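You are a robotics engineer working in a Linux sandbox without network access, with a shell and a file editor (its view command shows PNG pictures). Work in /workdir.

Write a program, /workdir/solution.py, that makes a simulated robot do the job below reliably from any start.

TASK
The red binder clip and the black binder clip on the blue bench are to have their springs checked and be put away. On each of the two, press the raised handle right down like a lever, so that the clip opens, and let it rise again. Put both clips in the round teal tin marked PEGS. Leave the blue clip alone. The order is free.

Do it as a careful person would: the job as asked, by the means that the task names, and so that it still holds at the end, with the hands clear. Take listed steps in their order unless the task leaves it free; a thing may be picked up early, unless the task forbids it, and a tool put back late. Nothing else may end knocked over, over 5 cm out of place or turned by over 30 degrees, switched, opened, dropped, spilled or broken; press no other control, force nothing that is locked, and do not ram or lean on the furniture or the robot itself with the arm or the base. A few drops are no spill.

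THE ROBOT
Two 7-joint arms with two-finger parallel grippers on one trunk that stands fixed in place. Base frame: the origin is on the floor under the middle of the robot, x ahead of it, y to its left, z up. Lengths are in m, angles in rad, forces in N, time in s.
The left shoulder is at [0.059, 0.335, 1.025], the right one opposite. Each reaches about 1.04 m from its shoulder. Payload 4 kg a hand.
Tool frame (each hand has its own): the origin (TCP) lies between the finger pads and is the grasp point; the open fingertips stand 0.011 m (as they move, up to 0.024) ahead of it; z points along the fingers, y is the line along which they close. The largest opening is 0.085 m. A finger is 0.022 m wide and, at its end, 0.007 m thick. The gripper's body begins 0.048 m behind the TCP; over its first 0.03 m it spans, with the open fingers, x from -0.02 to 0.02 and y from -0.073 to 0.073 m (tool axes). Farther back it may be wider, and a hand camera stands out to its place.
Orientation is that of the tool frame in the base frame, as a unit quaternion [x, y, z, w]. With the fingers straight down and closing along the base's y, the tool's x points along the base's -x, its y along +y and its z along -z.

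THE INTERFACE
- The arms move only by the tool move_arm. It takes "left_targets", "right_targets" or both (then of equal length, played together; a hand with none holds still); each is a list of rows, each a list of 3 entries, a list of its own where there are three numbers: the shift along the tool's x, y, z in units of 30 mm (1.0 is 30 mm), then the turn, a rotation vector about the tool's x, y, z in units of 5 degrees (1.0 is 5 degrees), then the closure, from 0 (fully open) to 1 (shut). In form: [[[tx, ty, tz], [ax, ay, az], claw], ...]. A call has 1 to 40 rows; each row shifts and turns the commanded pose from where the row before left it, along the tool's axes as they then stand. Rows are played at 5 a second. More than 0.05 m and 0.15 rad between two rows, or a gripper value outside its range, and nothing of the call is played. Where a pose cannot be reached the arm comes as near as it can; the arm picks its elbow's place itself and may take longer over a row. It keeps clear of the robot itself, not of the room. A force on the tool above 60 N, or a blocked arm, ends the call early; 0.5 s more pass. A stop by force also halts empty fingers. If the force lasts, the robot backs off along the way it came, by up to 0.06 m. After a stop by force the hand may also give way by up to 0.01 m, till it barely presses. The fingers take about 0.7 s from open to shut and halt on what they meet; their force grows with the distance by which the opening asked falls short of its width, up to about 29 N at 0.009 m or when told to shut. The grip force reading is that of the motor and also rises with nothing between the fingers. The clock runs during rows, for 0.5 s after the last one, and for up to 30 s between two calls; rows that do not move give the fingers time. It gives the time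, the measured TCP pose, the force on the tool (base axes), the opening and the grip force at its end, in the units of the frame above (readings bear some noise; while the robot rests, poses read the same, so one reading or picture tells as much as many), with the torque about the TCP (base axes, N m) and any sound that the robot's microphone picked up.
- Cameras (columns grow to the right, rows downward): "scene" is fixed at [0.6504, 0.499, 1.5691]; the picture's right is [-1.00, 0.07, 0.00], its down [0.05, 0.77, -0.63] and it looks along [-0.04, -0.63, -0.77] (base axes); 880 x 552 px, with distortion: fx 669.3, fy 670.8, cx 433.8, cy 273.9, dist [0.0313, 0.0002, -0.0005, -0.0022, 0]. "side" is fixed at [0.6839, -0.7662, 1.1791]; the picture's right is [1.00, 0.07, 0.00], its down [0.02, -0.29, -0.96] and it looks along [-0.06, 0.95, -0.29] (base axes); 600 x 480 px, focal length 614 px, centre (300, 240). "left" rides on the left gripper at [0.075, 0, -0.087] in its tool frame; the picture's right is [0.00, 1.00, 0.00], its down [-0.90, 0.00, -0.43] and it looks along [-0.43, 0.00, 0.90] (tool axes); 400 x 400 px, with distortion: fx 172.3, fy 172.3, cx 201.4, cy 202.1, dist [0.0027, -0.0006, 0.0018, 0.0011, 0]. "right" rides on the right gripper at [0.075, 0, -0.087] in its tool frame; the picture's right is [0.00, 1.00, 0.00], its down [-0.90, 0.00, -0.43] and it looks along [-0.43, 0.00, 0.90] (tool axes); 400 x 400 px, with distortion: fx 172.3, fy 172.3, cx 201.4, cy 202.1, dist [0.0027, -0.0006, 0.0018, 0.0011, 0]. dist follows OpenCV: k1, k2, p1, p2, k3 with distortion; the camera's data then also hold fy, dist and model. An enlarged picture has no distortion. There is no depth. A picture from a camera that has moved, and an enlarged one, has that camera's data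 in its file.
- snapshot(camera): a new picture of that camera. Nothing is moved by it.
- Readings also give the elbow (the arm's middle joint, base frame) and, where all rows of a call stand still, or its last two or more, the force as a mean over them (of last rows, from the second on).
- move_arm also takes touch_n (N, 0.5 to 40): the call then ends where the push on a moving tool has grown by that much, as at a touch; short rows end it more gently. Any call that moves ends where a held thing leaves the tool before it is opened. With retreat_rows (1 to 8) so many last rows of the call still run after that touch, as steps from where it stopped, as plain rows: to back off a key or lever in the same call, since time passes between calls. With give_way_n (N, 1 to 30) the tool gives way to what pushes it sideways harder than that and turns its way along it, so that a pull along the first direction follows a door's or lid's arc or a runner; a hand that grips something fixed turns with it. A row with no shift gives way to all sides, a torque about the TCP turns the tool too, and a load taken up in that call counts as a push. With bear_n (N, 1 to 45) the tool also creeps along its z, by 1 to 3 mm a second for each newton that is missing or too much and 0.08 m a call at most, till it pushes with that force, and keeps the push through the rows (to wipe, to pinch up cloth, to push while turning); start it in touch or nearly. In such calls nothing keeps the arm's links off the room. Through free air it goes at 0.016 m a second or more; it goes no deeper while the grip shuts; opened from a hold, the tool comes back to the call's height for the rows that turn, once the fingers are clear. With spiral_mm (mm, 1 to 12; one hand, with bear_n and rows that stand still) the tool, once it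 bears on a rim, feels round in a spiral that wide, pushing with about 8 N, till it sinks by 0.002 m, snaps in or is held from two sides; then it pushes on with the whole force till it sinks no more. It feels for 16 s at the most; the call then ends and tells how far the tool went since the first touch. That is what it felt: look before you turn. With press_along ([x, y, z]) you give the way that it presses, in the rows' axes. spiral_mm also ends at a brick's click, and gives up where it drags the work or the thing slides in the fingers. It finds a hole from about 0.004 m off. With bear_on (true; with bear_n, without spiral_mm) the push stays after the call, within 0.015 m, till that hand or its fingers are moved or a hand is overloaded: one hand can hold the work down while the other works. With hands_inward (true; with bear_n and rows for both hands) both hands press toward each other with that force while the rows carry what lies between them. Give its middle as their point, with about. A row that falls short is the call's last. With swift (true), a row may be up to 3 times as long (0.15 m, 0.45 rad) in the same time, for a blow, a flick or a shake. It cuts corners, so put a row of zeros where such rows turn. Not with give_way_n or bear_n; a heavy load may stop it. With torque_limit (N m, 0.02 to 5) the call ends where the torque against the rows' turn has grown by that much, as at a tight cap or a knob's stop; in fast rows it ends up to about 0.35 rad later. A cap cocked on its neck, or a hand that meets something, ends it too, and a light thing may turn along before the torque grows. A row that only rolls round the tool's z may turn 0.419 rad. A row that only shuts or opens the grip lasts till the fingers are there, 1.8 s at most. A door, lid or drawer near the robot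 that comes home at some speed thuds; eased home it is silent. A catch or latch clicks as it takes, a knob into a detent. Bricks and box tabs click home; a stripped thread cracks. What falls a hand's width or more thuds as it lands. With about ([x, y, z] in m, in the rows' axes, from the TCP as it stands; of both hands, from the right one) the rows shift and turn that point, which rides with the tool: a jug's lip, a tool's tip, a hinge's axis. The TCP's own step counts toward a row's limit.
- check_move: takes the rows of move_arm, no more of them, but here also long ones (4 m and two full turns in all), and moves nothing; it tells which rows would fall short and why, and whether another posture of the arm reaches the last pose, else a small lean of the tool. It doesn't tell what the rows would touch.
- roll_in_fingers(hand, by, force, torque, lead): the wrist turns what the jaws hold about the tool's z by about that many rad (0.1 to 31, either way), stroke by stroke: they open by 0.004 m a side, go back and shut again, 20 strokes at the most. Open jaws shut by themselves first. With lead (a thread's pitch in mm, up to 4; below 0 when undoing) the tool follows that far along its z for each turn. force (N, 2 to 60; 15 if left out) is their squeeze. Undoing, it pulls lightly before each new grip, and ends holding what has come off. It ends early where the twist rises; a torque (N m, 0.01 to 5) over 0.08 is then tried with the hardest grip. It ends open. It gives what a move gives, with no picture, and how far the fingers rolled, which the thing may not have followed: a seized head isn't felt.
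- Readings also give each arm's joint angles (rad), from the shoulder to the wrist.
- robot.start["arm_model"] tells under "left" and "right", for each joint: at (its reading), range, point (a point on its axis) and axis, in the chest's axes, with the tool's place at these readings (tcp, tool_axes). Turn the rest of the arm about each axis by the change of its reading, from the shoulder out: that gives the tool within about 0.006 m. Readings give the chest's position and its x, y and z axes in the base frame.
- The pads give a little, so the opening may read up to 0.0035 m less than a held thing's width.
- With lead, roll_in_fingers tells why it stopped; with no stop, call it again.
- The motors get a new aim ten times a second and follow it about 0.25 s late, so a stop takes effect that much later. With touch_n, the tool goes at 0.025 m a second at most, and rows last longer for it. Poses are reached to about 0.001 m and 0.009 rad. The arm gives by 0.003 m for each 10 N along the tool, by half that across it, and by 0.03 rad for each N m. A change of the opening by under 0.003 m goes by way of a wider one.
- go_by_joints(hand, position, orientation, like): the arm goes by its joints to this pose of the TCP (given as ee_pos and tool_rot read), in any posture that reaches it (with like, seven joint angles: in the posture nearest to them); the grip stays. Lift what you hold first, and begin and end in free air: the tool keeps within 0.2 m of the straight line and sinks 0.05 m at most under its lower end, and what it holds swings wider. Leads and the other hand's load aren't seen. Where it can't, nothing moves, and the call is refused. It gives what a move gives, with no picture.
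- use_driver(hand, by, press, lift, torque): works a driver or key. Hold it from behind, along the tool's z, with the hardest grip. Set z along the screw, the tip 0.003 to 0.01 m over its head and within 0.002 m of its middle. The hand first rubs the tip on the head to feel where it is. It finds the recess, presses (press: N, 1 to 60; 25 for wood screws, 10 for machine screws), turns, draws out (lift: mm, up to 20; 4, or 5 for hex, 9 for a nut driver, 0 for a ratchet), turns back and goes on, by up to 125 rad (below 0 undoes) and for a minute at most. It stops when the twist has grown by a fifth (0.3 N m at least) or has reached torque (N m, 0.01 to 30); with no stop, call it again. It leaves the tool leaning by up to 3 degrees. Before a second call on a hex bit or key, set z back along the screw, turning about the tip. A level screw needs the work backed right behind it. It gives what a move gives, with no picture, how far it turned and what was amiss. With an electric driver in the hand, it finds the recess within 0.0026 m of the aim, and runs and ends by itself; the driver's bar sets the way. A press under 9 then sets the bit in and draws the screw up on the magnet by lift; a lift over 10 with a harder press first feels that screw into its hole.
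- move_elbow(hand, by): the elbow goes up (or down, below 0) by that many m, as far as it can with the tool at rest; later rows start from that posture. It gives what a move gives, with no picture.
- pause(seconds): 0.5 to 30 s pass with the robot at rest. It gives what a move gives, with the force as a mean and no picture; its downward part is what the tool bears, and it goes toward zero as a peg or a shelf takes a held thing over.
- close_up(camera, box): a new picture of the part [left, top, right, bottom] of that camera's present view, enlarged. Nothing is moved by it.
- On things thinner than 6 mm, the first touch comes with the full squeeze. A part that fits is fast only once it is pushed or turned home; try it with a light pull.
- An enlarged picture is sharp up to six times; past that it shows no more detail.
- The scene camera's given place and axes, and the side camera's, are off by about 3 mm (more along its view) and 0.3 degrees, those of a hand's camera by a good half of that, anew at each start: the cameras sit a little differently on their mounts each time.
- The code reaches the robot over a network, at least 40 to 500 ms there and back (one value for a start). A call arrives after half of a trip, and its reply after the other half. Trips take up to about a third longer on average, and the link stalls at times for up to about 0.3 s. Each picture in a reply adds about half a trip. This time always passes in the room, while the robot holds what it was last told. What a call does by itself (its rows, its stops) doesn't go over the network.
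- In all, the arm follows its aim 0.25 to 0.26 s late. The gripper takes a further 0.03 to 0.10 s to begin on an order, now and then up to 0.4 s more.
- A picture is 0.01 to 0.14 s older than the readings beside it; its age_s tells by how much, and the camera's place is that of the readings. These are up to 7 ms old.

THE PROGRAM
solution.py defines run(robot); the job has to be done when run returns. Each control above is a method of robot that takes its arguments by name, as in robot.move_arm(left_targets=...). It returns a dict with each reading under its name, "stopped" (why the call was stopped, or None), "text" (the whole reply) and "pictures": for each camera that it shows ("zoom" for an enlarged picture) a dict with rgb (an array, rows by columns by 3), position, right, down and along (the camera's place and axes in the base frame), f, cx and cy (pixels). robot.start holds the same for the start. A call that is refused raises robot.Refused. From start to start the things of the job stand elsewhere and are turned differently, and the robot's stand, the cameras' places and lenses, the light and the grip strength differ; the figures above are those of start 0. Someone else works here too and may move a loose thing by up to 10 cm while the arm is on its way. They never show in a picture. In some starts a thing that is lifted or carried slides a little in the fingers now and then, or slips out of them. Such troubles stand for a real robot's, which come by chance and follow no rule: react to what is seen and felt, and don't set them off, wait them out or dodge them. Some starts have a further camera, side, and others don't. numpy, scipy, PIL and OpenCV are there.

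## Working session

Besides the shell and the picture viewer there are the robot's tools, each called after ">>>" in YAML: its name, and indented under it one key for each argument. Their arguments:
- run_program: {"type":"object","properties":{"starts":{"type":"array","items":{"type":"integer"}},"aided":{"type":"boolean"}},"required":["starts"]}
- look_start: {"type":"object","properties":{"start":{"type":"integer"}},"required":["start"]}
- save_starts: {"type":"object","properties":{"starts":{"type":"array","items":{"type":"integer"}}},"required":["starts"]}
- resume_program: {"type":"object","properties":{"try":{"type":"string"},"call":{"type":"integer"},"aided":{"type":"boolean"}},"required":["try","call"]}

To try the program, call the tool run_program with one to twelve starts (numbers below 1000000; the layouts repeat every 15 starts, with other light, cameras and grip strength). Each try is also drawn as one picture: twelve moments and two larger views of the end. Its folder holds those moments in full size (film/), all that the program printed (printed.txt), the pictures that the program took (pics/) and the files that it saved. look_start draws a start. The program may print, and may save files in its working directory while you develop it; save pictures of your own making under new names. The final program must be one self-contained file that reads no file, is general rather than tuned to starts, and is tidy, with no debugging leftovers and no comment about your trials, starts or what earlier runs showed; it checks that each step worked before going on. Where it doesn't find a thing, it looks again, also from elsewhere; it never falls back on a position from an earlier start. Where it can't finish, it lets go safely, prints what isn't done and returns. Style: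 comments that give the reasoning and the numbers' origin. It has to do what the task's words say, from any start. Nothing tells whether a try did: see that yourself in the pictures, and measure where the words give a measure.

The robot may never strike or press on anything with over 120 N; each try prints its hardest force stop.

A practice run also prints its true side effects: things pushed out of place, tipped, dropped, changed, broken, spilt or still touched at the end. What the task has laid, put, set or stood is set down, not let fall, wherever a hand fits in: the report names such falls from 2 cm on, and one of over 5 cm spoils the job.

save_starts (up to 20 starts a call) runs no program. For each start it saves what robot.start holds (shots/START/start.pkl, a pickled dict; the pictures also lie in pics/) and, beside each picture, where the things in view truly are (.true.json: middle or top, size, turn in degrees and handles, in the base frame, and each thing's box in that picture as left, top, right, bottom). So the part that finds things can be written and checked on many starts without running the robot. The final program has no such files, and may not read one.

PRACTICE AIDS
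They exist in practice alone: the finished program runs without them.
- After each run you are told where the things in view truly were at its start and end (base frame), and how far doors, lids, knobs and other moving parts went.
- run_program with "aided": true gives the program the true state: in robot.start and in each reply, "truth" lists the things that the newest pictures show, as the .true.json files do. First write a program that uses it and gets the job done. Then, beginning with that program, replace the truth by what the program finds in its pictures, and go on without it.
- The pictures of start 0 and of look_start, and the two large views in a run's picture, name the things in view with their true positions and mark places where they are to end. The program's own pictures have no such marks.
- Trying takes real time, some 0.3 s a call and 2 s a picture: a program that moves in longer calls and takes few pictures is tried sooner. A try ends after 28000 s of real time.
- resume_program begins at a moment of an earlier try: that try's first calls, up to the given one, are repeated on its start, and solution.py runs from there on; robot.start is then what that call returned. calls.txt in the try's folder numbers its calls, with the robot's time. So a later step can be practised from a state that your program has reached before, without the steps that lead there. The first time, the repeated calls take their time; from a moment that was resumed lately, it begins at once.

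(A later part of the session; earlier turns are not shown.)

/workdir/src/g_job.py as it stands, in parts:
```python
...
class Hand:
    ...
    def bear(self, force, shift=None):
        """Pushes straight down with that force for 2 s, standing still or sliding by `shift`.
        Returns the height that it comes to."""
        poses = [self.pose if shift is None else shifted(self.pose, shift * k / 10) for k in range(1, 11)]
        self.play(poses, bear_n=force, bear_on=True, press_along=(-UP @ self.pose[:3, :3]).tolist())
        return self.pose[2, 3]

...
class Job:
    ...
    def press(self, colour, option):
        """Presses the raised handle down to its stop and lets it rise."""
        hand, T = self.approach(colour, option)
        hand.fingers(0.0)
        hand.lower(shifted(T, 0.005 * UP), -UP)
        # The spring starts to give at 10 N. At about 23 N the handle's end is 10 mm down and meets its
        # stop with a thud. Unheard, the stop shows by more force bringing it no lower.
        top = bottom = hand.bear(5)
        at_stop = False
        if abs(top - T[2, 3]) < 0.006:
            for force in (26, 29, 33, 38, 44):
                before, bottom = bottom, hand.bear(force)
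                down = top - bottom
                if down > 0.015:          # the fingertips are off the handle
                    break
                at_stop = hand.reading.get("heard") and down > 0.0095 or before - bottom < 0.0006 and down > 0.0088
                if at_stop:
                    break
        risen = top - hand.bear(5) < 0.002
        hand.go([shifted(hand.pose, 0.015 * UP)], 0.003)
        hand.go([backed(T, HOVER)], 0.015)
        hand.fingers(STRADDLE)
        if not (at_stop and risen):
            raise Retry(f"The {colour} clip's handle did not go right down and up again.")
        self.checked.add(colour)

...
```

```bash
cd /workdir; for s in 118 124; do echo == $s; cat runs/040_start$s/res.txt; done; grep -E "find_tin" runs/040_start124/log.txt | uniq -c | cut -c1-100; grep -E "zoom" runs/040_start124/log.txt | grep -o "#[0-9]* zoom\|tin\[[^]]*\]" | paste - - | awk '{k=$3 $4; if(k!=p) print; p=k}'
```

```text
== 118
stands
r r y32 [ 0.5 -1.1  0.1] [-6  1  3] [7 2 3] 26:0.7,2,F-8 29:10.8,2,F-8T A32.0 tw0 up5:0.2,0 
r r y31 [2.1 0.9 0.4] [-7  1  3] [10  1  3] 26:0.8,3,F-8 29:10.7,3,F-10T A32.0 tw0 up5:0.4,1 
r r y32 [-1.8 -0.2 -0. ] [-7  2  3] [7 2 3] 26:0.9,3,F-8 29:11.3,3,F-9T A32.0 tw0 up5:0.8,0 
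r r y32 [ 1.4 -0.1  0.5] [-7  1  3] [6 2 3] 26:1.0,2,F-9 29:11.1,2,F-10T A32.0 tw0 up5:0.4,0 
r r y32 [-0.1  1.7  0.1] [-7  2  3] [8 1 3] 26:0.8,2,F-9 29:10.8,3,F-8T A32.0 tw0 up5:0.4,1 
r r y32 [ 4.4 -2.   1. ] [-7  1  3] [12  2  3] 26:1.4,2,F-8 29:11.4,4,F-8T A32.0 tw0 up5:1.9,0 
r r y32 [-2.6 -2.6 -0.5] [-7  2  3] [14  1  3] 26:1.8,3,F-10 29:11.7,4,F-9T A32.0 tw0 up5:2.7,1 
r r y35 [1.3 0.8 0.5] [-7  2  3] [14  2  3] 26:7.1,3,F-4 29:12.2,5,F-9T A32.0 tw0 up5:3.1,1 
red list index out of range
== 124
b l y-31 [ 0.1 -0.5  0.2] [-7  1  3] [8 1 3] 26:0.6,2,F-8 29:10.6,3,F-9T A32.0 tw0 up5:0.3,0 
b r y-31 [2.2 2.6 0.7] [-8  1  3] [5 0 3] 26:10.6,-1,F-5T A32.0 tw0 up5:-0.3,-0 
b r y-31 [-1.1 -0.1  0.3] [-8  1  3] [4 3 3] 26:10.7,-1,F-5T A32.0 tw0 up5:-0.3,-0 
b r y-31 [0.4 2.5 0.4] [-7  1  3] [8 2 3] 26:8.6,-1,F-5 29:10.8,-0,F-6T A32.0 tw0 up5:0.1,0 
b r y-30 [-1.2  1.   0.1] [-7  1  3] [4 3 3] 26:10.6,-1,F-7T A32.0 tw0 up5:-0.6,-1 
b r y-28 [ 2.5 -1.1  1. ] [-7  1  3] [4 4 3] 26:10.9,-0,F-6T A32.0 tw0 up5:-0.2,0 
b r y-30 [-3.3  3.   0.2] [-7  1  3] [7 0 3] 26:7.5,-0,F-6 29:11.2,-0,F-8T A32.0 tw0 up5:1.2,-1 
b r y-30 [-0.3  2.1  0.4] [-8  0  3] [8 1 3] 26:10.4,-1,F-5T A30.9 tw0 up5:0.4,0 
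b r y-29 [0.2 1.9 0.6] [-7  1  3] [7 2 3] 26:10.9,-1,F-6T A32.0 tw0 up5:0.0,-0 
r r y30 [0.3 2.  0.4] [-7  1  3] [8 0 3] 26:0.8,2,F-8 29:11.0,3,F-9T A32.0 tw0 up5:0.7,1 
r r y30 [ 2.1 -1.9  0.7] [-7  1  3] [7 1 3] 26:1.1,2,F-8 29:10.8,3,F-8T A32.0 tw0 up5:0.4,1 
r r y31 [-0.9 -1.1  0.2] [-7  1  3] [10  1  3] 26:9.6,3,F-6 29:11.0,4,F-7T A32.0 tw0 up5:0.7,1 
r r y31 [ 1.7 -1.2  0.4] [-7  1  3] [12  1  3] 26:0.8,2,F-9 29:1.1,2,F-10 33:10.9,4,F-10T A32.0 tw0 up5:0.9,0 
r l y32 [-1.2 -0.9 -0. ] [-7  0  3] [6 0 3] 26:9.8,-1,F-5T A30.6 tw0 up5:-0.8,0 
r l y31 [ 3.5 -0.2  0.8] [-7  1  3] [ 3 -3  3] 26:10.8,-1,F-5T A32.0 tw0 up5:-0.5,-0 
r l y30 [-2.9  0.2 -0.3] [-7  0  3] [3 4 3] 26:10.8,-1,F-6T A32.0 tw0 up5:-0.4,-1 
r l y23 [0.4 1.8 0.5] [-7  0  3] [ 2 -2  3] 26:11.1,-1,F-6T A32.0 tw0 up5:0.1,-1 
r l y22 [0.5 0.6 0.4] [-7  0  3] [ 1 -3  3] 26:11.0,-0,F-5T A32.0 tw0 up5:-0.2,0 
      1    find_tin () = ([ 0.85  -0.016] 0.8256) 1.9s
#45 zoom	tin[0.848, -0.016]
#378 zoom	tin[0.847, 0.08]
#397 zoom	tin[0.854, 0.082]
#404 zoom	tin[0.855, 0.082]
#417 zoom	tin[0.861, 0.083]
#424 zoom	tin[0.862, 0.083]
#437 zoom	tin[0.87, 0.084]
```

View /workdir/runs/040_start124/film.png

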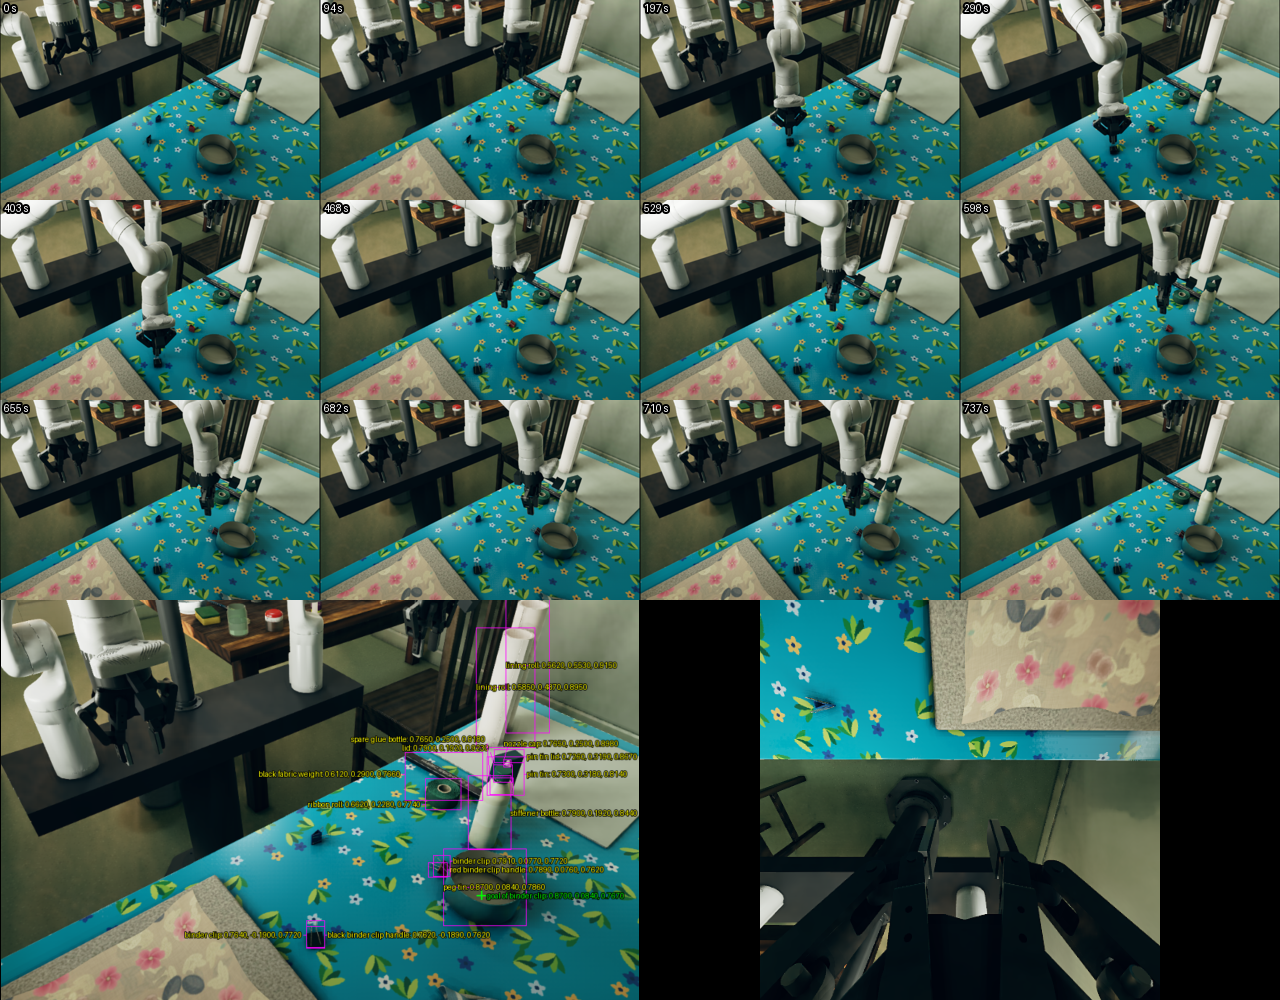

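```bash
cd /workdir; awk '/#35[0-9] /||/#36[0-9] /||/#37[0-9] /||/#38[0-5] /' runs/040_start124/log.txt | cut -c1-200; sed -n 350,380p runs/040_start124/calls.txt | tr '\n' ';'; echo; ls runs/028_start124; ls runs/028_start124/pics | grep scene.png | tr '\n' ' '
```

```text
     #351 zoom  clip[0.743, 0.059, 0.772] y31 t90 tin[0.848, -0.016] clip[0.764, -0.19, 0.772] y-30 t90 clip[0.604, -0.051, 0.772] y-90 t0
     #352 l 3 [0.7216 0.0464 0.8738 tw32 ln5,4] w0.0 F2  
     #353 l 7 [0.7300 0.0476 0.8422 tw32 ln6,4] w0.0 F0 {'touch_n': 3} 
     #354 l 1 [0.7276 0.0479 0.8418 tw32 ln6,3] w0.0 F1 {'touch_n': 3} 
     #355 l 10 [0.7274 0.0484 0.8133 tw32 ln6,4] w0.0 F1 {'touch_n': 3} 
     #356 l 10 [0.7282 0.0478 0.8084 tw32 ln6,3] w0.0 F5 {'bear_n': 5} 
     #357 l 10 [0.7290 0.0437 0.7986 tw32 ln7,3] w0.0 F23 {'bear_n': 26}  heard: thud
     #358 zoom  clip[0.748, 0.056, 0.773] y30 t91 tin[0.848, -0.016] clip[0.764, -0.19, 0.772] y-30 t90 clip[0.604, -0.051, 0.772] y-90 t0
     #360 l 10 [0.7296 0.0461 0.8092 tw32 ln6,3] w0.0 F6 {'bear_n': 5} 
     #361 l 6 [0.7281 0.0484 0.8181 tw31 ln6,4] w0.0 F0  
     #362 l 5 [0.7211 0.0433 0.8795 tw32 ln6,4] w0.0 F1  
     #363 l 3 [0.7212 0.0433 0.8794 tw32 ln6,4] w38.0 F1  
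     #365 zoom  clip[0.754, 0.065, 0.772] y31 t90 tin[0.848, -0.016] clip[0.764, -0.19, 0.772] y-30 t90 clip[0.604, -0.051, 0.772] y-90 t0
     #366 l 1 [0.7217 0.0456 0.8769 tw31 ln6,4] w38.0 F1  
     #367 zoom  clip[0.754, 0.065, 0.772] y31 t90 tin[0.848, -0.016] clip[0.764, -0.19, 0.772] y-30 t90 clip[0.604, -0.051, 0.772] y-90 t0
     #368 l 1 [0.7323 0.0505 0.8770 tw31 ln6,4] w38.0 F1  
     #369 zoom  clip[0.754, 0.065, 0.772] y31 t90 tin[0.848, -0.016] clip[0.764, -0.19, 0.772] y-30 t90 clip[0.604, -0.051, 0.772] y-90 t0
     #371 zoom  clip[0.754, 0.065, 0.772] y31 t90 tin[0.848, -0.016] clip[0.764, -0.19, 0.772] y-30 t90 clip[0.604, -0.051, 0.772] y-90 t0
     #372 l 3 [0.7323 0.0506 0.8775 tw31 ln6,4] w0.0 F1  
     #373 l 8 [0.7432 0.0586 0.8415 tw31 ln6,4] w0.0 F1 {'touch_n': 3} 
     #374 l 10 [0.7413 0.0555 0.8129 tw31 ln6,4] w0.0 F1 {'touch_n': 3} 
     #375 l 1 [0.7433 0.0574 0.8139 tw31 ln6,3] w0.0 F1 {'touch_n': 3} 
     #376 l 10 [0.7432 0.0575 0.8092 tw31 ln6,3] w0.0 F4 {'bear_n': 5} 
     #377 l 10 [0.7447 0.0525 0.7984 tw31 ln7,3] w0.0 F23 {'bear_n': 26}  heard: thud
     #378 zoom  clip[0.761, 0.062, 0.772] y30 t90 tin[0.847, 0.08] clip[0.764, -0.19, 0.772] y-30 t90 clip[0.604, -0.051, 0.772] y-90 t0
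     #380 l 10 [0.7446 0.0544 0.8097 tw31 ln6,3] w0.0 F7 {'bear_n': 5} 
     #381 l 6 [0.7431 0.0569 0.8190 tw31 ln6,3] w0.0 F1  
     #382 l 4 [0.7356 0.0534 0.8775 tw31 ln6,4] w0.0 F0  
     #383 l 3 [0.7356 0.0533 0.8774 tw31 ln6,4] w37.8 F1  
     #385 zoom  clip[0.766, 0.068, 0.772] y30 t90 tin[0.847, 0.08] clip[0.764, -0.19, 0.772] y-30 t90 clip[0.604, -0.051, 0.772] y-90 t0
350 598.0 s snapshot;351 598.4 s close_up;352 601.0 s move_arm;353 603.1 s move_arm;354 604.1 s move_arm;355 606.9 s move_arm;356 609.7 s move_arm;357 612.4 s move_arm;358 612.7 s close_up;359 613.2 s snapshot;360 616.1 s move_arm;361 618.0 s move_arm;362 619.9 s move_arm;363 621.6 s move_arm;364 621.9 s snapshot;365 622.3 s close_up;366 623.4 s move_arm;367 623.6 s close_up;368 625.3 s move_arm;369 625.5 s close_up;370 626.5 s snapshot;371 626.9 s close_up;372 628.8 s move_arm;373 631.2 s move_arm;374 633.9 s move_arm;375 634.9 s move_arm;376 637.7 s move_arm;377 640.5 s move_arm;378 640.7 s close_up;379 641.1 s snapshot;380 644.0 s move_arm;
calls.txt
film
film.png
pics
printed.txt
solution.py
000_scene.png 007_scene.png 063_scene.png 081_scene.png 097_scene.png 100_scene.png 108_scene.png 110_scene.png 119_scene.png 122_scene.png 138_scene.png 153_scene.png 160_scene.png 162_scene.png 170_scene.png 
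```

```bash
cd /workdir; python3 - <<'E'
from PIL import Image
fs=['000','081','100','110','138','170']
ims=[Image.open(f'runs/028_start124/pics/{f}_scene.png').resize((440,276)) for f in fs]
m=Image.new('RGB',(1320,552))
for i,im in enumerate(ims): m.paste(im,(440*(i%3),276*(i//3)))
m.save('pics/tin124.png')
E
```

```text
(no output)
```

View /workdir/pics/tin124.png

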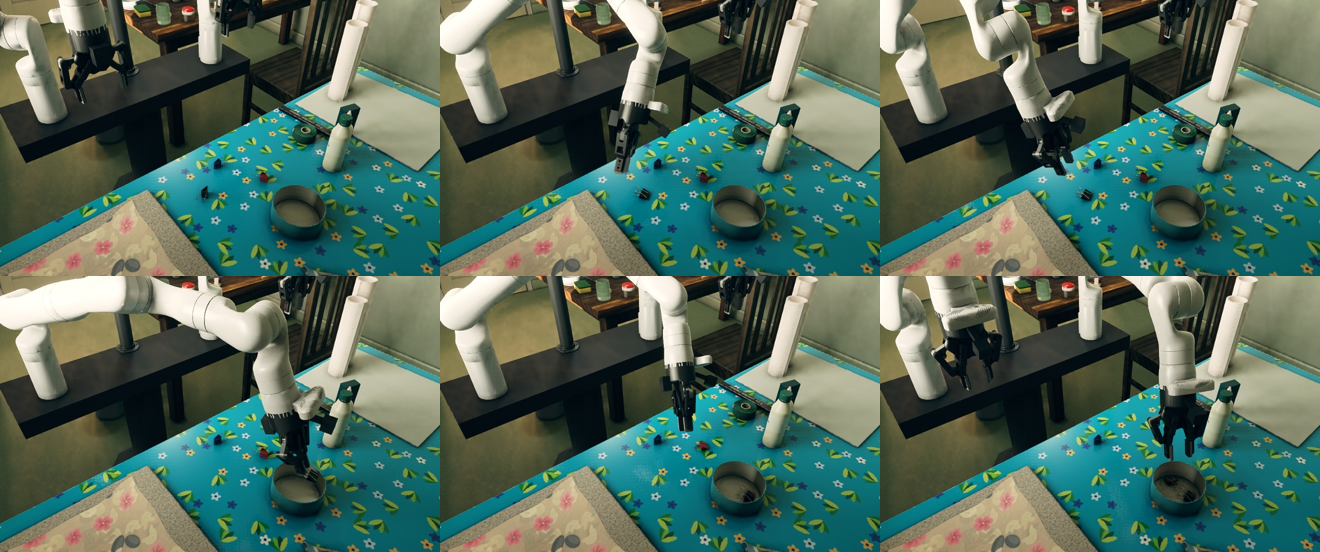

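```bash
cd /workdir; python3 - <<'E'
def sub(f,a,b):
    s=open(f).read(); assert s.count(a)==1,(f,a); open(f,'w').write(s.replace(a,b))
sub('src/g_job.py','''        risen = top - hand.bear(5) < 0.002
''','''        # Under a light push the handle has to bring the fingers back up; the clip may have slid a little.
        risen = top - hand.bear(5) < 0.004
''')
E
./build.sh final; awk 'length>120' solution.py; python3 -m pyflakes solution.py 2>&1 | head; grep -n "open(\|pickle\|truth\|start [0-9]\|trial\|layout" solution.py; sed -n '/^def grips/,/^def placed/p;/^def presses/,/^def press_options/p;/    def unfold/,/^class Job/p;/    def press(/,/    def stow/p' solution.py; cp solution.py sol_final2.py; cp -r src src_v7
```

```text
1459 solution.py
python3.13: No module named pyflakes
def grips(rest):
    """Tool poses that hold a clip which rests at the origin and points along x, and their costs."""
    T, width = clip_pose(rest, (0, 0), 0, 0), WIDTH[rest]
    spot = apply(T, np.array([-0.016, 0, 0] if rest == "standing" else [-0.018, -0.0115, 0]))
    corners = apply(T, WIRE[[2, 2]] * [[1, 1, 1], [1, -1, 1]] if rest == "standing" else WIRE[2:4] * [1, -1, 1])
    poses, costs = [], []
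    for flip, pitch, roll in itertools.product((0, np.pi), PITCHES, ROLLS):
        R = turn([roll * DEG, 0, 0]) @ tool_rotation(flip, [pitch * DEG, 0])
        # The pads reach 7 mm past a raised handle, and down to 8 mm over the bench at a standing clip.
        G = backed(pose(R, spot), fingertip(width) - 0.007)
        spare = lowest(G, hand_balls(width)) - 0.008 if rest == "standing" else 0
        # Rolled, the upper finger has to go deeper to meet its side, but the lower one to stay off the bench.
        spare += width * abs(np.sin(roll * DEG)) * (1 if rest == "standing" else 0.5)
        poses.append(backed(G, min(spare, lowest(G, hand_balls(STRADDLE)) - 0.0015) / R[2, 2]))
        # A pad that gets less than 2.7 mm past its corner of the wire rides over it and tips the clip.
        # Rolled by over 20 degrees, the pads twist a single handle flat between them.
        bite = fingertip(width) - apply(np.linalg.inv(poses[-1]), corners)[:, 2].max()
        sound = bite > 0.0027 and (rest == "standing" or abs(roll) < 20)
        costs.append((pitch / 30) ** 2 + (roll / 9) ** 2 if sound else np.inf)
    return np.array(poses), np.array(costs)


def placed(clip, level):
def presses():
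    """Shut fingertips on the raised handle's end, for a clip that lies at the origin. Their end face
    slopes down to the tail by more than the handle does at its stop (4.5 degrees), so it stays on its end."""
    # The pads' rounded ends meet the wire 1.9 mm sooner than their nominal length says. The wire
    # slides toward the mouth under them, so they aim 1.5 mm that way.
    end = apply(clip_pose("lying", (0, 0), 0, 0), np.array([-0.017, -0.0118, 0])) + [0.0015, 0, 0.0019]
    ways = list(itertools.product((0, 180, -90, 90), (7, 11, 15)))
    poses = np.array([pose(tool_rotation(twist * DEG, [tilt * DEG, 0]), end) for twist, tilt in ways])
    # It has more room to slide along the fingers' width (22 mm) than across both their tips (14 mm).
    return backed(poses, fingertip(0)), np.array([(tilt - 7) / 3 + 2 * (abs(twist) == 90) for twist, tilt in ways])


def press_options(room, colour, clip, stretch=STRETCH):
    def unfold(self):
        """By the joints into the usual posture, elbow up, and then to the resting place. The hand may
        swing out by 0.2 m and sink by 0.05 m on that way, so it first rises over the rolls on the bench."""
        self.go([shifted(self.pose, max(OVER_ALL - self.pose[2, 3], 0) * UP)])
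        R = tool_rotation(120 * DEG * self.mirror, (0, 0))
        try:
            self.reading = self.robot.go_by_joints(
                hand=self.side, position=[0.56, -0.17 * self.mirror, OVER_ALL],
                orientation=Rotation.from_matrix(R).as_quat().tolist(), like=[0.3, 0.55, 0, 1.2, 0, 1.35, 1.8])
        except self.robot.Refused:
            print(f"The {self.side} arm unfolds by rows instead.")
        self.go([self.rest])


class Job:
    def press(self, colour, option):
        """Presses the raised handle down to its stop and lets it rise."""
        hand, T = self.approach(colour, option)
        hand.fingers(0.0)
        hand.lower(shifted(T, 0.005 * UP), -UP)
        # The spring starts to give at 10 N. At about 23 N the handle's end is 10 mm down and meets its
        # stop with a thud. Unheard, the stop shows by more force bringing it no lower.
        top = bottom = hand.bear(5)
        at_stop = False
        if abs(top - T[2, 3]) < 0.006:
            for force in (26, 29, 33, 38, 44):
                before, bottom = bottom, hand.bear(force)
                down = top - bottom
                if down > 0.015:          # the fingertips are off the handle
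                    break
                at_stop = hand.reading.get("heard") and down > 0.0095 or before - bottom < 0.0006 and down > 0.0088
                if at_stop:
                    break
        # Under a light push the handle has to bring the fingers back up; the clip may have slid a little.
        risen = top - hand.bear(5) < 0.004
        hand.go([shifted(hand.pose, 0.015 * UP)], 0.003)
        hand.go([backed(T, HOVER)], 0.015)
        hand.fingers(STRADDLE)
        if not (at_stop and risen):
            raise Retry(f"The {colour} clip's handle did not go right down and up again.")
        self.checked.add(colour)

    def stow(self, colour, option):
```

>>> run_program:
  starts: [150,151,152,153,154,155,156,157]

```text
start 150: the program ran to its end; ended at 322 s after 162 calls; force stops 0; side effects: none; picture: runs/041_start150/film.png
truly, at the start (base frame, m): red binder clip handle middle [0.74, 0.174, 0.772], turned to -0.0 degrees (shut 0.0, open 32.0); black binder clip handle middle [0.65, -0.09, 0.772], turned to -0.0 degrees (shut 0.0, open 32.0); binder clip middle [0.735, 0.164, 0.772], turned 149.0 degrees; peg tin middle [0.841, -0.037, 0.786], turned 158.0 degrees; binder clip middle [0.657, -0.098, 0.772], turned -141.0 degrees; black fabric weight middle [0.612, 0.34, 0.766], turned -85.0 degrees; pin tin lid middle [0.726, 0.369, 0.867], turned to -0.0 degrees (shut 0.0, open 120.0); ribbon roll middle [0.662, 0.278, 0.774], turned -90.0 degrees; lining roll middle [0.585, 0.537, 0.895], turned 50.0 degrees; nozzle cap middle [0.765, 0.3, 0.898], turned -112.0 degrees; glue nozzle middle [0.765, 0.3, 0.886], turned -112.0 degrees; lid middle [0.79, 0.242, 0.923], turned -115.0 degrees; blue binder clip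 handle middle [0.594, -0.001, 0.772], turned to -0.0 degrees (shut 0.0, open 32.0); pin tin middle [0.73, 0.368, 0.814], turned -105.0 degrees; binder clip middle [0.604, -0.001, 0.772], turned -90.0 degrees; lining roll middle [0.562, 0.603, 0.915], turned -20.0 degrees
truly, at the end (base frame, m): red binder clip handle middle [0.813, -0.023, 0.778], turned to -0.0 degrees (shut 0.0, open 32.0); black binder clip handle middle [0.862, -0.029, 0.778], turned to -0.0 degrees (shut 0.0, open 32.0); binder clip middle [0.815, -0.024, 0.768], turned 156.0 degrees; peg tin middle [0.841, -0.037, 0.786], turned 158.0 degrees; binder clip middle [0.859, -0.03, 0.768], turned 21.0 degrees; lining roll middle [0.585, 0.537, 0.895], turned 50.0 degrees; pin tin lid middle [0.726, 0.369, 0.867], turned to -0.0 degrees (shut 0.0, open 120.0); black fabric weight middle [0.612, 0.34, 0.766], turned -85.0 degrees; nozzle cap middle [0.765, 0.3, 0.898], turned -112.0 degrees; ribbon roll middle [0.662, 0.278, 0.774], turned -90.0 degrees; glue nozzle middle [0.765, 0.3, 0.886], turned -112.0 degrees; lid middle [0.79, 0.242, 0.923], turned -115.0 degrees; pin tin middle [0.73, 0.368, 0.814], turned -105.0 degrees; lining roll middle [0.562, 0.603, 0.915], turned -20.0 degrees; spare glue bottle middle [0.765, 0.3, 0.818], turned -112.0 degrees; floral fabric piece middle [0.711, -0.424, 0.773]
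truly, parts that move: red binder clip handle turns from 0 (shut) to 32 (open) degrees: -0 at the start, -0 to 32 on the way, -0 at the end; black binder clip handle turns from 0 (shut) to 32 (open) degrees: -0 at the start, -0 to 32 on the way, -0 at the end; pin tin lid turns from 0 (shut) to 120 (open) degrees: -0 at the start, -0 to -0 on the way, -0 at the end; blue binder clip handle turns from 0 (shut) to 32 (open) degrees: -0 at the start, -0 to -0 on the way, -0 at the end
The black clip: spring checked, in the tin.
The red clip: spring checked, in the tin.

start 151: the program ran to its end; ended at 321 s after 159 calls; force stops 0; side effects: none; picture: runs/041_start151/film.png
truly, at the start (base frame, m): red binder clip handle middle [0.653, 0.127, 0.772], turned to -0.0 degrees (shut 0.0, open 32.0); black binder clip handle middle [0.67, -0.202, 0.772], turned to -0.0 degrees (shut 0.0, open 32.0); binder clip middle [0.643, 0.124, 0.772], turned 100.0 degrees; peg tin middle [0.914, 0.055, 0.786], turned -164.0 degrees; binder clip middle [0.662, -0.195, 0.772], turned 42.0 degrees; lid middle [0.79, 0.192, 0.923], turned -115.0 degrees; nozzle cap middle [0.765, 0.25, 0.898], turned -112.0 degrees; blue binder clip handle middle [0.594, -0.051, 0.772], turned to -0.0 degrees (shut 0.0, open 32.0); ribbon roll middle [0.662, 0.228, 0.774], turned -90.0 degrees; glue nozzle middle [0.765, 0.25, 0.886], turned -112.0 degrees; binder clip middle [0.604, -0.051, 0.772], turned -90.0 degrees; black fabric weight middle [0.612, 0.29, 0.766], turned -85.0 degrees; pin tin lid middle [0.726, 0.319, 0.867], turned to -0.0 degrees (shut 0.0, open 120.0); lining roll middle [0.585, 0.487, 0.895], turned 50.0 degrees
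truly, at the end (base frame, m): red binder clip handle middle [0.898, 0.061, 0.778], turned to -0.0 degrees (shut 0.0, open 32.0); black binder clip handle middle [0.94, 0.069, 0.778], turned to -0.0 degrees (shut 0.0, open 32.0); binder clip middle [0.9, 0.06, 0.768], turned 162.0 degrees; peg tin middle [0.914, 0.055, 0.786], turned -164.0 degrees; binder clip middle [0.943, 0.07, 0.768], turned -150.0 degrees; black fabric weight middle [0.612, 0.29, 0.766], turned -85.0 degrees; nozzle cap middle [0.765, 0.25, 0.898], turned -112.0 degrees; glue nozzle middle [0.765, 0.25, 0.886], turned -112.0 degrees; ribbon roll middle [0.662, 0.228, 0.774], turned -90.0 degrees; pin tin middle [0.73, 0.318, 0.814], turned -105.0 degrees; lid middle [0.79, 0.192, 0.923], turned -115.0 degrees; spare glue bottle middle [0.765, 0.25, 0.818], turned -112.0 degrees; blue binder clip handle middle [0.594, -0.051, 0.772], turned to -0.0 degrees (shut 0.0, open 32.0); stiffener bottle middle [0.79, 0.192, 0.844], turned -115.0 degrees; floral fabric piece middle [0.711, -0.474, 0.773]; binder clip middle [0.604, -0.051, 0.772], turned -90.0 degrees
truly, parts that move: red binder clip handle turns from 0 (shut) to 32 (open) degrees: -0 at the start, -0 to 32 on the way, -0 at the end; black binder clip handle turns from 0 (shut) to 32 (open) degrees: -0 at the start, -0 to 32 on the way, -0 at the end; blue binder clip handle turns from 0 (shut) to 32 (open) degrees: -0 at the start, -0 to -0 on the way, -0 at the end; pin tin lid turns from 0 (shut) to 120 (open) degrees: -0 at the start, -0 to -0 on the way, -0 at the end
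The black clip: spring checked, in the tin.
The red clip: spring checked, in the tin.

start 152: the program ran to its end; ended at 342 s after 162 calls; force stops 0; side effects: none; picture: runs/041_start152/film.png
truly, at the start (base frame, m): red binder clip handle middle [0.83, 0.117, 0.772], turned to -0.0 degrees (shut 0.0, open 32.0); black binder clip handle middle [0.788, -0.069, 0.772], turned to -0.0 degrees (shut 0.0, open 32.0); binder clip middle [0.834, 0.127, 0.772], turned -24.0 degrees; peg tin middle [0.652, -0.109, 0.786], turned 91.0 degrees; binder clip middle [0.779, -0.074, 0.772], turned 116.0 degrees; blue binder clip handle middle [0.594, -0.001, 0.772], turned to -0.0 degrees (shut 0.0, open 32.0); binder clip middle [0.604, 0.0, 0.772], turned -90.0 degrees; lid middle [0.79, 0.242, 0.923], turned -115.0 degrees; nozzle cap middle [0.765, 0.3, 0.898], turned -112.0 degrees; ribbon roll middle [0.662, 0.278, 0.774], turned -90.0 degrees; glue nozzle middle [0.765, 0.3, 0.886], turned -112.0 degrees; black fabric weight middle [0.612, 0.34, 0.766], turned -85.0 degrees
truly, at the end (base frame, m): red binder clip handle middle [0.643, -0.132, 0.778], turned to -0.0 degrees (shut 0.0, open 32.0); black binder clip handle middle [0.67, -0.096, 0.778], turned to -0.0 degrees (shut 0.0, open 32.0); binder clip middle [0.64, -0.131, 0.768], turned -39.0 degrees; peg tin middle [0.652, -0.109, 0.786], turned 91.0 degrees; binder clip middle [0.668, -0.098, 0.768], turned 28.0 degrees; lining roll middle [0.585, 0.537, 0.895], turned 50.0 degrees; pin tin lid middle [0.726, 0.369, 0.867], turned to -0.0 degrees (shut 0.0, open 120.0); black fabric weight middle [0.612, 0.34, 0.766], turned -85.0 degrees; nozzle cap middle [0.765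, 0.3, 0.898], turned -112.0 degrees; ribbon roll middle [0.662, 0.278, 0.774], turned -90.0 degrees; glue nozzle middle [0.765, 0.3, 0.886], turned -112.0 degrees; lid middle [0.79, 0.242, 0.923], turned -115.0 degrees; pin tin middle [0.73, 0.368, 0.814], turned -105.0 degrees; lining roll middle [0.562, 0.603, 0.915], turned -20.0 degrees; spare glue bottle middle [0.765, 0.3, 0.818], turned -112.0 degrees; stiffener bottle middle [0.79, 0.242, 0.844], turned -115.0 degrees
truly, parts that move: red binder clip handle turns from 0 (shut) to 32 (open) degrees: -0 at the start, -0 to 32 on the way, -0 at the end; black binder clip handle turns from 0 (shut) to 32 (open) degrees: -0 at the start, -0 to 32 on the way, -0 at the end; blue binder clip handle turns from 0 (shut) to 32 (open) degrees: -0 at the start, -0 to -0 on the way, -0 at the end; pin tin lid turns from 0 (shut) to 120 (open) degrees: -0 at the start, -0 to -0 on the way, -0 at the end
The black clip: spring checked, in the tin.
The red clip: spring checked, in the tin.

start 153: the program ran to its end; ended at 356 s after 157 calls; force stops 0; side effects: none; picture: runs/041_start153/film.png
truly, at the start (base frame, m): red binder clip handle middle [0.758, 0.211, 0.772], turned to -0.0 degrees (shut 0.0, open 32.0); black binder clip handle middle [0.766, -0.081, 0.772], turned to -0.0 degrees (shut 0.0, open 32.0); binder clip middle [0.768, 0.21, 0.772], turned -102.0 degrees; peg tin middle [0.982, 0.103, 0.786], turned -77.0 degrees; binder clip middle [0.774, -0.089, 0.772], turned -138.0 degrees; lining roll middle [0.635, 0.537, 0.895], turned 50.0 degrees; black fabric weight middle [0.662, 0.34, 0.766], turned -85.0 degrees; pin tin lid middle [0.776, 0.369, 0.867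], turned to -0.0 degrees (shut 0.0, open 120.0); blue binder clip handle middle [0.644, -0.001, 0.772], turned to -0.0 degrees (shut 0.0, open 32.0); ribbon roll middle [0.712, 0.278, 0.774], turned -90.0 degrees; nozzle cap middle [0.815, 0.3, 0.898], turned -112.0 degrees; binder clip middle [0.654, -0.001, 0.772], turned -90.0 degrees; lining roll middle [0.612, 0.603, 0.915], turned -20.0 degrees; glue nozzle middle [0.815, 0.3, 0.886], turned -112.0 degrees; lid middle [0.84, 0.242, 0.923], turned -115.0 degrees; pin tin middle [0.78, 0.368, 0.814], turned -105.0 degrees
truly, at the end (base frame, m): red binder clip handle middle [0.97, 0.108, 0.778], turned to -0.0 degrees (shut 0.0, open 32.0); black binder clip handle middle [1.013, 0.098, 0.778], turned to -0.0 degrees (shut 0.0, open 32.0); binder clip middle [0.973, 0.108, 0.768], turned 164.0 degrees; peg tin middle [0.982, 0.103, 0.786], turned -77.0 degrees; binder clip middle [1.016, 0.097, 0.768], turned 165.0 degrees; lining roll middle [0.635, 0.537, 0.895], turned 50.0 degrees; black fabric weight middle [0.662, 0.34, 0.766], turned -85.0 degrees; pin tin lid middle [0.776, 0.369, 0.867], turned to -0.0 degrees (shut 0.0, open 120.0); ribbon roll middle [0.712, 0.278, 0.774], turned -90.0 degrees; nozzle cap middle [0.815, 0.3, 0.898], turned -112.0 degrees; lining roll middle [0.612, 0.603, 0.915], turned -20.0 degrees; glue nozzle middle [0.815, 0.3, 0.886], turned -112.0 degrees; lid middle [0.84, 0.242, 0.923], turned -115.0 degrees; pin tin middle [0.78, 0.368, 0.814], turned -105.0 degrees; spare glue bottle middle [0.815, 0.3, 0.818], turned -112.0 degrees; floral fabric piece middle [0.761, -0.424, 0.773]
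truly, parts that move: red binder clip handle turns from 0 (shut) to 32 (open) degrees: -0 at the start, -0 to 32 on the way, -0 at the end; black binder clip handle turns from 0 (shut) to 32 (open) degrees: -0 at the start, -0 to 32 on the way, -0 at the end; pin tin lid turns from 0 (shut) to 120 (open) degrees: -0 at the start, -0 to -0 on the way, -0 at the end; blue binder clip handle turns from 0 (shut) to 32 (open) degrees: -0 at the start, -0 to -0 on the way, -0 at the end
The black clip: spring checked, in the tin.
The red clip: spring checked, in the tin.

start 154: the program ran to its end; ended at 308 s after 160 calls; force stops 0; side effects: none; picture: runs/041_start154/film.png
truly, at the start (base frame, m): red binder clip handle middle [0.708, 0.0, 0.772], turned to -0.0 degrees (shut 0.0, open 32.0); black binder clip handle middle [0.668, -0.148, 0.772], turned to -0.0 degrees (shut 0.0, open 32.0); binder clip middle [0.705, 0.01, 0.772], turned 12.0 degrees; peg tin middle [0.848, -0.016, 0.786], turned 171.0 degrees; binder clip middle [0.659, -0.153, 0.772], turned 115.0 degrees; blue binder clip handle middle [0.594, -0.051, 0.772], turned to -0.0 degrees (shut 0.0, open 32.0); binder clip middle [0.604, -0.051, 0.772], turned -90.0 degrees; lid middle [0.79, 0.192, 0.923], turned -115.0 degrees; nozzle cap middle [0.765, 0.25, 0.898], turned -112.0 degrees; glue nozzle middle [0.765, 0.25, 0.886], turned -112.0 degrees; ribbon roll middle [0.662, 0.228, 0.774], turned -90.0 degrees; floral fabric piece middle [0.711, -0.474, 0.773]; black fabric weight middle [0.612, 0.29, 0.766], turned -85.0 degrees; pin tin lid middle [0.726, 0.319, 0.867], turned to -0.0 degrees (shut 0.0, open 120.0)
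truly, at the end (base frame, m): red binder clip handle middle [0.82, -0.002, 0.778], turned to -0.0 degrees (shut 0.0, open 32.0); black binder clip handle middle [0.869, -0.006, 0.778], turned to -0.0 degrees (shut 0.0, open 32.0); binder clip middle [0.822, -0.004, 0.768], turned 155.0 degrees; peg tin middle [0.848, -0.016, 0.786], turned 171.0 degrees; binder clip middle [0.867, -0.007, 0.768], turned 23.0 degrees; lining roll middle [0.585, 0.487, 0.895], turned 50.0 degrees; pin tin lid middle [0.726, 0.319, 0.867], turned to -0.0 degrees (shut 0.0, open 120.0); lining roll middle [0.562, 0.553, 0.915], turned -20.0 degrees; black fabric weight middle [0.612, 0.29, 0.766], turned -85.0 degrees; nozzle cap middle [0.765, 0.25, 0.898], turned -112.0 degrees; glue nozzle middle [0.765, 0.25, 0.886], turned -112.0 degrees; ribbon roll middle [0.662, 0.228, 0.774], turned -90.0 degrees; pin tin middle [0.73, 0.318, 0.814], turned -105.0 degrees; lid middle [0.79, 0.192, 0.923], turned -115.0 degrees; spare glue bottle middle [0.765, 0.25, 0.818], turned -112.0 degrees; stiffener bottle middle [0.79, 0.192, 0.844], turned -115.0 degrees
truly, parts that move: red binder clip handle turns from 0 (shut) to 32 (open) degrees: -0 at the start, -0 to 32 on the way, -0 at the end; black binder clip handle turns from 0 (shut) to 32 (open) degrees: -0 at the start, -0 to 32 on the way, -0 at the end; blue binder clip handle turns from 0 (shut) to 32 (open) degrees: -0 at the start, -0 to -0 on the way, -0 at the end; pin tin lid turns from 0 (shut) to 120 (open) degrees: -0 at the start, -0 to -0 on the way, -0 at the end
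The black clip: spring checked, in the tin.
The red clip: spring checked, in the tin.

start 155: the program ran to its end; ended at 333 s after 159 calls; force stops 0; side effects: none; picture: runs/041_start155/film.png
truly, at the start (base frame, m): red binder clip handle middle [0.707, 0.093, 0.772], turned to -0.0 degrees (shut 0.0, open 32.0); black binder clip handle middle [0.715, -0.032, 0.772], turned to -0.0 degrees (shut 0.0, open 32.0); binder clip middle [0.711, 0.084, 0.772], turned -162.0 degrees; peg tin middle [0.856, -0.074, 0.786], turned 149.0 degrees; binder clip middle [0.725, -0.035, 0.772], turned -106.0 degrees; blue binder clip handle middle [0.644, -0.001, 0.772], turned to -0.0 degrees (shut 0.0, open 32.0); binder clip middle [0.654, -0.001, 0.772], turned -90.0 degrees; black fabric weight middle [0.662, 0.34, 0.766], turned -85.0 degrees; ribbon roll middle [0.712, 0.278, 0.774], turned -90.0 degrees; lid middle [0.84, 0.242, 0.923], turned -115.0 degrees; nozzle cap middle [0.815, 0.3, 0.898], turned -112.0 degrees; glue nozzle middle [0.815, 0.3, 0.886], turned -112.0 degrees; pin tin lid middle [0.776, 0.369, 0.867], turned to -0.0 degrees (shut 0.0, open 120.0)
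truly, at the end (base frame, m): red binder clip handle middle [0.83, -0.061, 0.778], turned to -0.0 degrees (shut 0.0, open 32.0); black binder clip handle middle [0.879, -0.067, 0.778], turned to -0.0 degrees (shut 0.0, open 32.0); binder clip middle [0.833, -0.062, 0.768], turned 154.0 degrees; peg tin middle [0.856, -0.074, 0.786], turned 149.0 degrees; binder clip middle [0.876, -0.068, 0.768], turned 19.0 degrees; lining roll middle [0.635, 0.537, 0.895], turned 50.0 degrees; black fabric weight middle [0.662, 0.34, 0.766], turned -85.0 degrees; pin tin lid middle [0.776, 0.369, 0.867], turned to -0.0 degrees (shut 0.0, open 120.0); ribbon roll middle [0.712, 0.278, 0.774], turned -90.0 degrees; nozzle cap middle [0.815, 0.3, 0.898], turned -112.0 degrees; lining roll middle [0.612, 0.603, 0.915], turned -20.0 degrees; glue nozzle middle [0.815, 0.3, 0.886], turned -112.0 degrees; lid middle [0.84, 0.242, 0.923], turned -115.0 degrees; pin tin middle [0.78, 0.368, 0.814], turned -105.0 degrees; spare glue bottle middle [0.815, 0.3, 0.818], turned -112.0 degrees; floral fabric piece middle [0.761, -0.424, 0.773]
truly, parts that move: red binder clip handle turns from 0 (shut) to 32 (open) degrees: -0 at the start, -0 to 32 on the way, -0 at the end; black binder clip handle turns from 0 (shut) to 32 (open) degrees: -0 at the start, -0 to 32 on the way, -0 at the end; blue binder clip handle turns from 0 (shut) to 32 (open) degrees: -0 at the start, -0 to -0 on the way, -0 at the end; pin tin lid turns from 0 (shut) to 120 (open) degrees: -0 at the start, -0 to -0 on the way, -0 at the end
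The black clip: spring checked, in the tin.
The red clip: spring checked, in the tin.

start 156: the program ran to its end; ended at 375 s after 163 calls; force stops 0; side effects: none; picture: runs/041_start156/film.png
truly, at the start (base frame, m): red binder clip handle middle [0.814, 0.144, 0.772], turned to -0.0 degrees (shut 0.0, open 32.0); black binder clip handle middle [0.727, -0.136, 0.772], turned to -0.0 degrees (shut 0.0, open 32.0); binder clip middle [0.804, 0.148, 0.772], turned 67.0 degrees; peg tin middle [0.827, -0.02, 0.786], turned 59.0 degrees; binder clip middle [0.737, -0.138, 0.772], turned -104.0 degrees; blue binder clip handle middle [0.644, -0.001, 0.772], turned to -0.0 degrees (shut 0.0, open 32.0); binder clip middle [0.654, 0.0, 0.772], turned -90.0 degrees; ribbon roll middle [0.712, 0.278, 0.774], turned -90.0 degrees; black fabric weight middle [0.662, 0.34, 0.766], turned -85.0 degrees; lid middle [0.84, 0.242, 0.923], turned -115.0 degrees; nozzle cap middle [0.815, 0.3, 0.898], turned -112.0 degrees; glue nozzle middle [0.815, 0.3, 0.886], turned -112.0 degrees; pin tin lid middle [0.776, 0.369, 0.867], turned to -0.0 degrees (shut 0.0, open 120.0); stiffener bottle middle [0.84, 0.242, 0.844], turned -115.0 degrees; spare glue bottle middle [0.815, 0.3, 0.818], turned -112.0 degrees; pin tin middle [0.78, 0.368, 0.814], turned -105.0 degrees
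truly, at the end (base frame, m): red binder clip handle middle [0.81, -0.041, 0.778], turned to -0.0 degrees (shut 0.0, open 32.0); black binder clip handle middle [0.847, -0.01, 0.778], turned to -0.0 degrees (shut 0.0, open 32.0); binder clip middle [0.813, -0.043, 0.768], turned 151.0 degrees; peg tin middle [0.827, -0.02, 0.786], turned 59.0 degrees; binder clip middle [0.844, -0.012, 0.768], turned 23.0 degrees; lining roll middle [0.635, 0.537, 0.895], turned 50.0 degrees; black fabric weight middle [0.662, 0.34, 0.766], turned -85.0 degrees; pin tin lid middle [0.776, 0.369, 0.867], turned to -0.0 degrees (shut 0.0, open 120.0); ribbon roll middle [0.712, 0.278, 0.774], turned -90.0 degrees; lining roll middle [0.612, 0.603, 0.915], turned -20.0 degrees; nozzle cap middle [0.815, 0.3, 0.898], turned -112.0 degrees; glue nozzle middle [0.815, 0.3, 0.886], turned -112.0 degrees; lid middle [0.84, 0.242, 0.923], turned -115.0 degrees; pin tin middle [0.78, 0.368, 0.814], turned -105.0 degrees; spare glue bottle middle [0.815, 0.3, 0.818], turned -112.0 degrees; floral fabric piece middle [0.761, -0.423, 0.773]
truly, parts that move: red binder clip handle turns from 0 (shut) to 32 (open) degrees: -0 at the start, -0 to 32 on the way, -0 at the end; black binder clip handle turns from 0 (shut) to 32 (open) degrees: -0 at the start, -0 to 32 on the way, -0 at the end; blue binder clip handle turns from 0 (shut) to 32 (open) degrees: -0 at the start, -0 to -0 on the way, -0 at the end; pin tin lid turns from 0 (shut) to 120 (open) degrees: -0 at the start, -0 to -0 on the way, -0 at the end
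The black clip: spring checked, in the tin.
The red clip: spring checked, in the tin.

start 157: the program ran to its end; ended at 332 s after 160 calls; force stops 0; side effects: none; picture: runs/041_start157/film.png
truly, at the start (base frame, m): red binder clip handle middle [0.782, 0.24, 0.772], turned to -0.0 degrees (shut 0.0, open 32.0); black binder clip handle middle [0.671, -0.053, 0.772], turned to -0.0 degrees (shut 0.0, open 32.0); binder clip middle [0.778, 0.23, 0.772], turned 155.0 degrees; peg tin middle [0.723, 0.079, 0.786], turned 103.0 degrees; binder clip middle [0.677, -0.045, 0.772], turned -38.0 degrees; black fabric weight middle [0.612, 0.39, 0.766], turned -85.0 degrees; ribbon roll middle [0.662, 0.328, 0.774], turned -90.0 degrees; blue binder clip handle middle [0.594, 0.049, 0.772], turned to -0.0 degrees (shut 0.0, open 32.0); binder clip middle [0.604, 0.049, 0.772], turned -90.0 degrees; pin tin lid middle [0.726, 0.419, 0.867], turned to -0.0 degrees (shut 0.0, open 120.0); nozzle cap middle [0.765, 0.35, 0.898], turned -112.0 degrees; lining roll middle [0.585, 0.587, 0.895], turned 50.0 degrees; glue nozzle middle [0.765, 0.35, 0.886], turned -112.0 degrees; lid middle [0.79, 0.292, 0.923], turned -115.0 degrees; pin tin middle [0.73, 0.418, 0.814], turned -105.0 degrees; spare glue bottle middle [0.765, 0.35, 0.818], turned -112.0 degrees
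truly, at the end (base frame, m): red binder clip handle middle [0.703, 0.061, 0.778], turned to -0.0 degrees (shut 0.0, open 32.0); black binder clip handle middle [0.744, 0.091, 0.778], turned to -0.0 degrees (shut 0.0, open 32.0); binder clip middle [0.705, 0.059, 0.768], turned 156.0 degrees; peg tin middle [0.723, 0.079, 0.786], turned 103.0 degrees; binder clip middle [0.741, 0.09, 0.768], turned 34.0 degrees; nozzle cap middle [0.765, 0.35, 0.898], turned -112.0 degrees; black fabric weight middle [0.612, 0.39, 0.766], turned -85.0 degrees; pin tin lid middle [0.726, 0.419, 0.867], turned to -0.0 degrees (shut 0.0, open 120.0); ribbon roll middle [0.662, 0.328, 0.774], turned -90.0 degrees; lid middle [0.79, 0.292, 0.923], turned -115.0 degrees; glue nozzle middle [0.765, 0.35, 0.886], turned -112.0 degrees; lining roll middle [0.585, 0.587, 0.895], turned 50.0 degrees; pin tin middle [0.73, 0.418, 0.814], turned -105.0 degrees; floral fabric piece middle [0.711, -0.374, 0.773]; spare glue bottle middle [0.765, 0.35, 0.818], turned -112.0 degrees; stiffener bottle middle [0.79, 0.292, 0.844], turned -115.0 degrees
truly, parts that move: red binder clip handle turns from 0 (shut) to 32 (open) degrees: -0 at the start, -0 to 32 on the way, -0 at the end; black binder clip handle turns from 0 (shut) to 32 (open) degrees: -0 at the start, -0 to 32 on the way, -0 at the end; blue binder clip handle turns from 0 (shut) to 32 (open) degrees: -0 at the start, -0 to -0 on the way, -0 at the end; pin tin lid turns from 0 (shut) to 120 (open) degrees: -0 at the start, -0 to -0 on the way, -0 at the end
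The black clip: spring checked, in the tin.
The red clip: spring checked, in the tin.
```

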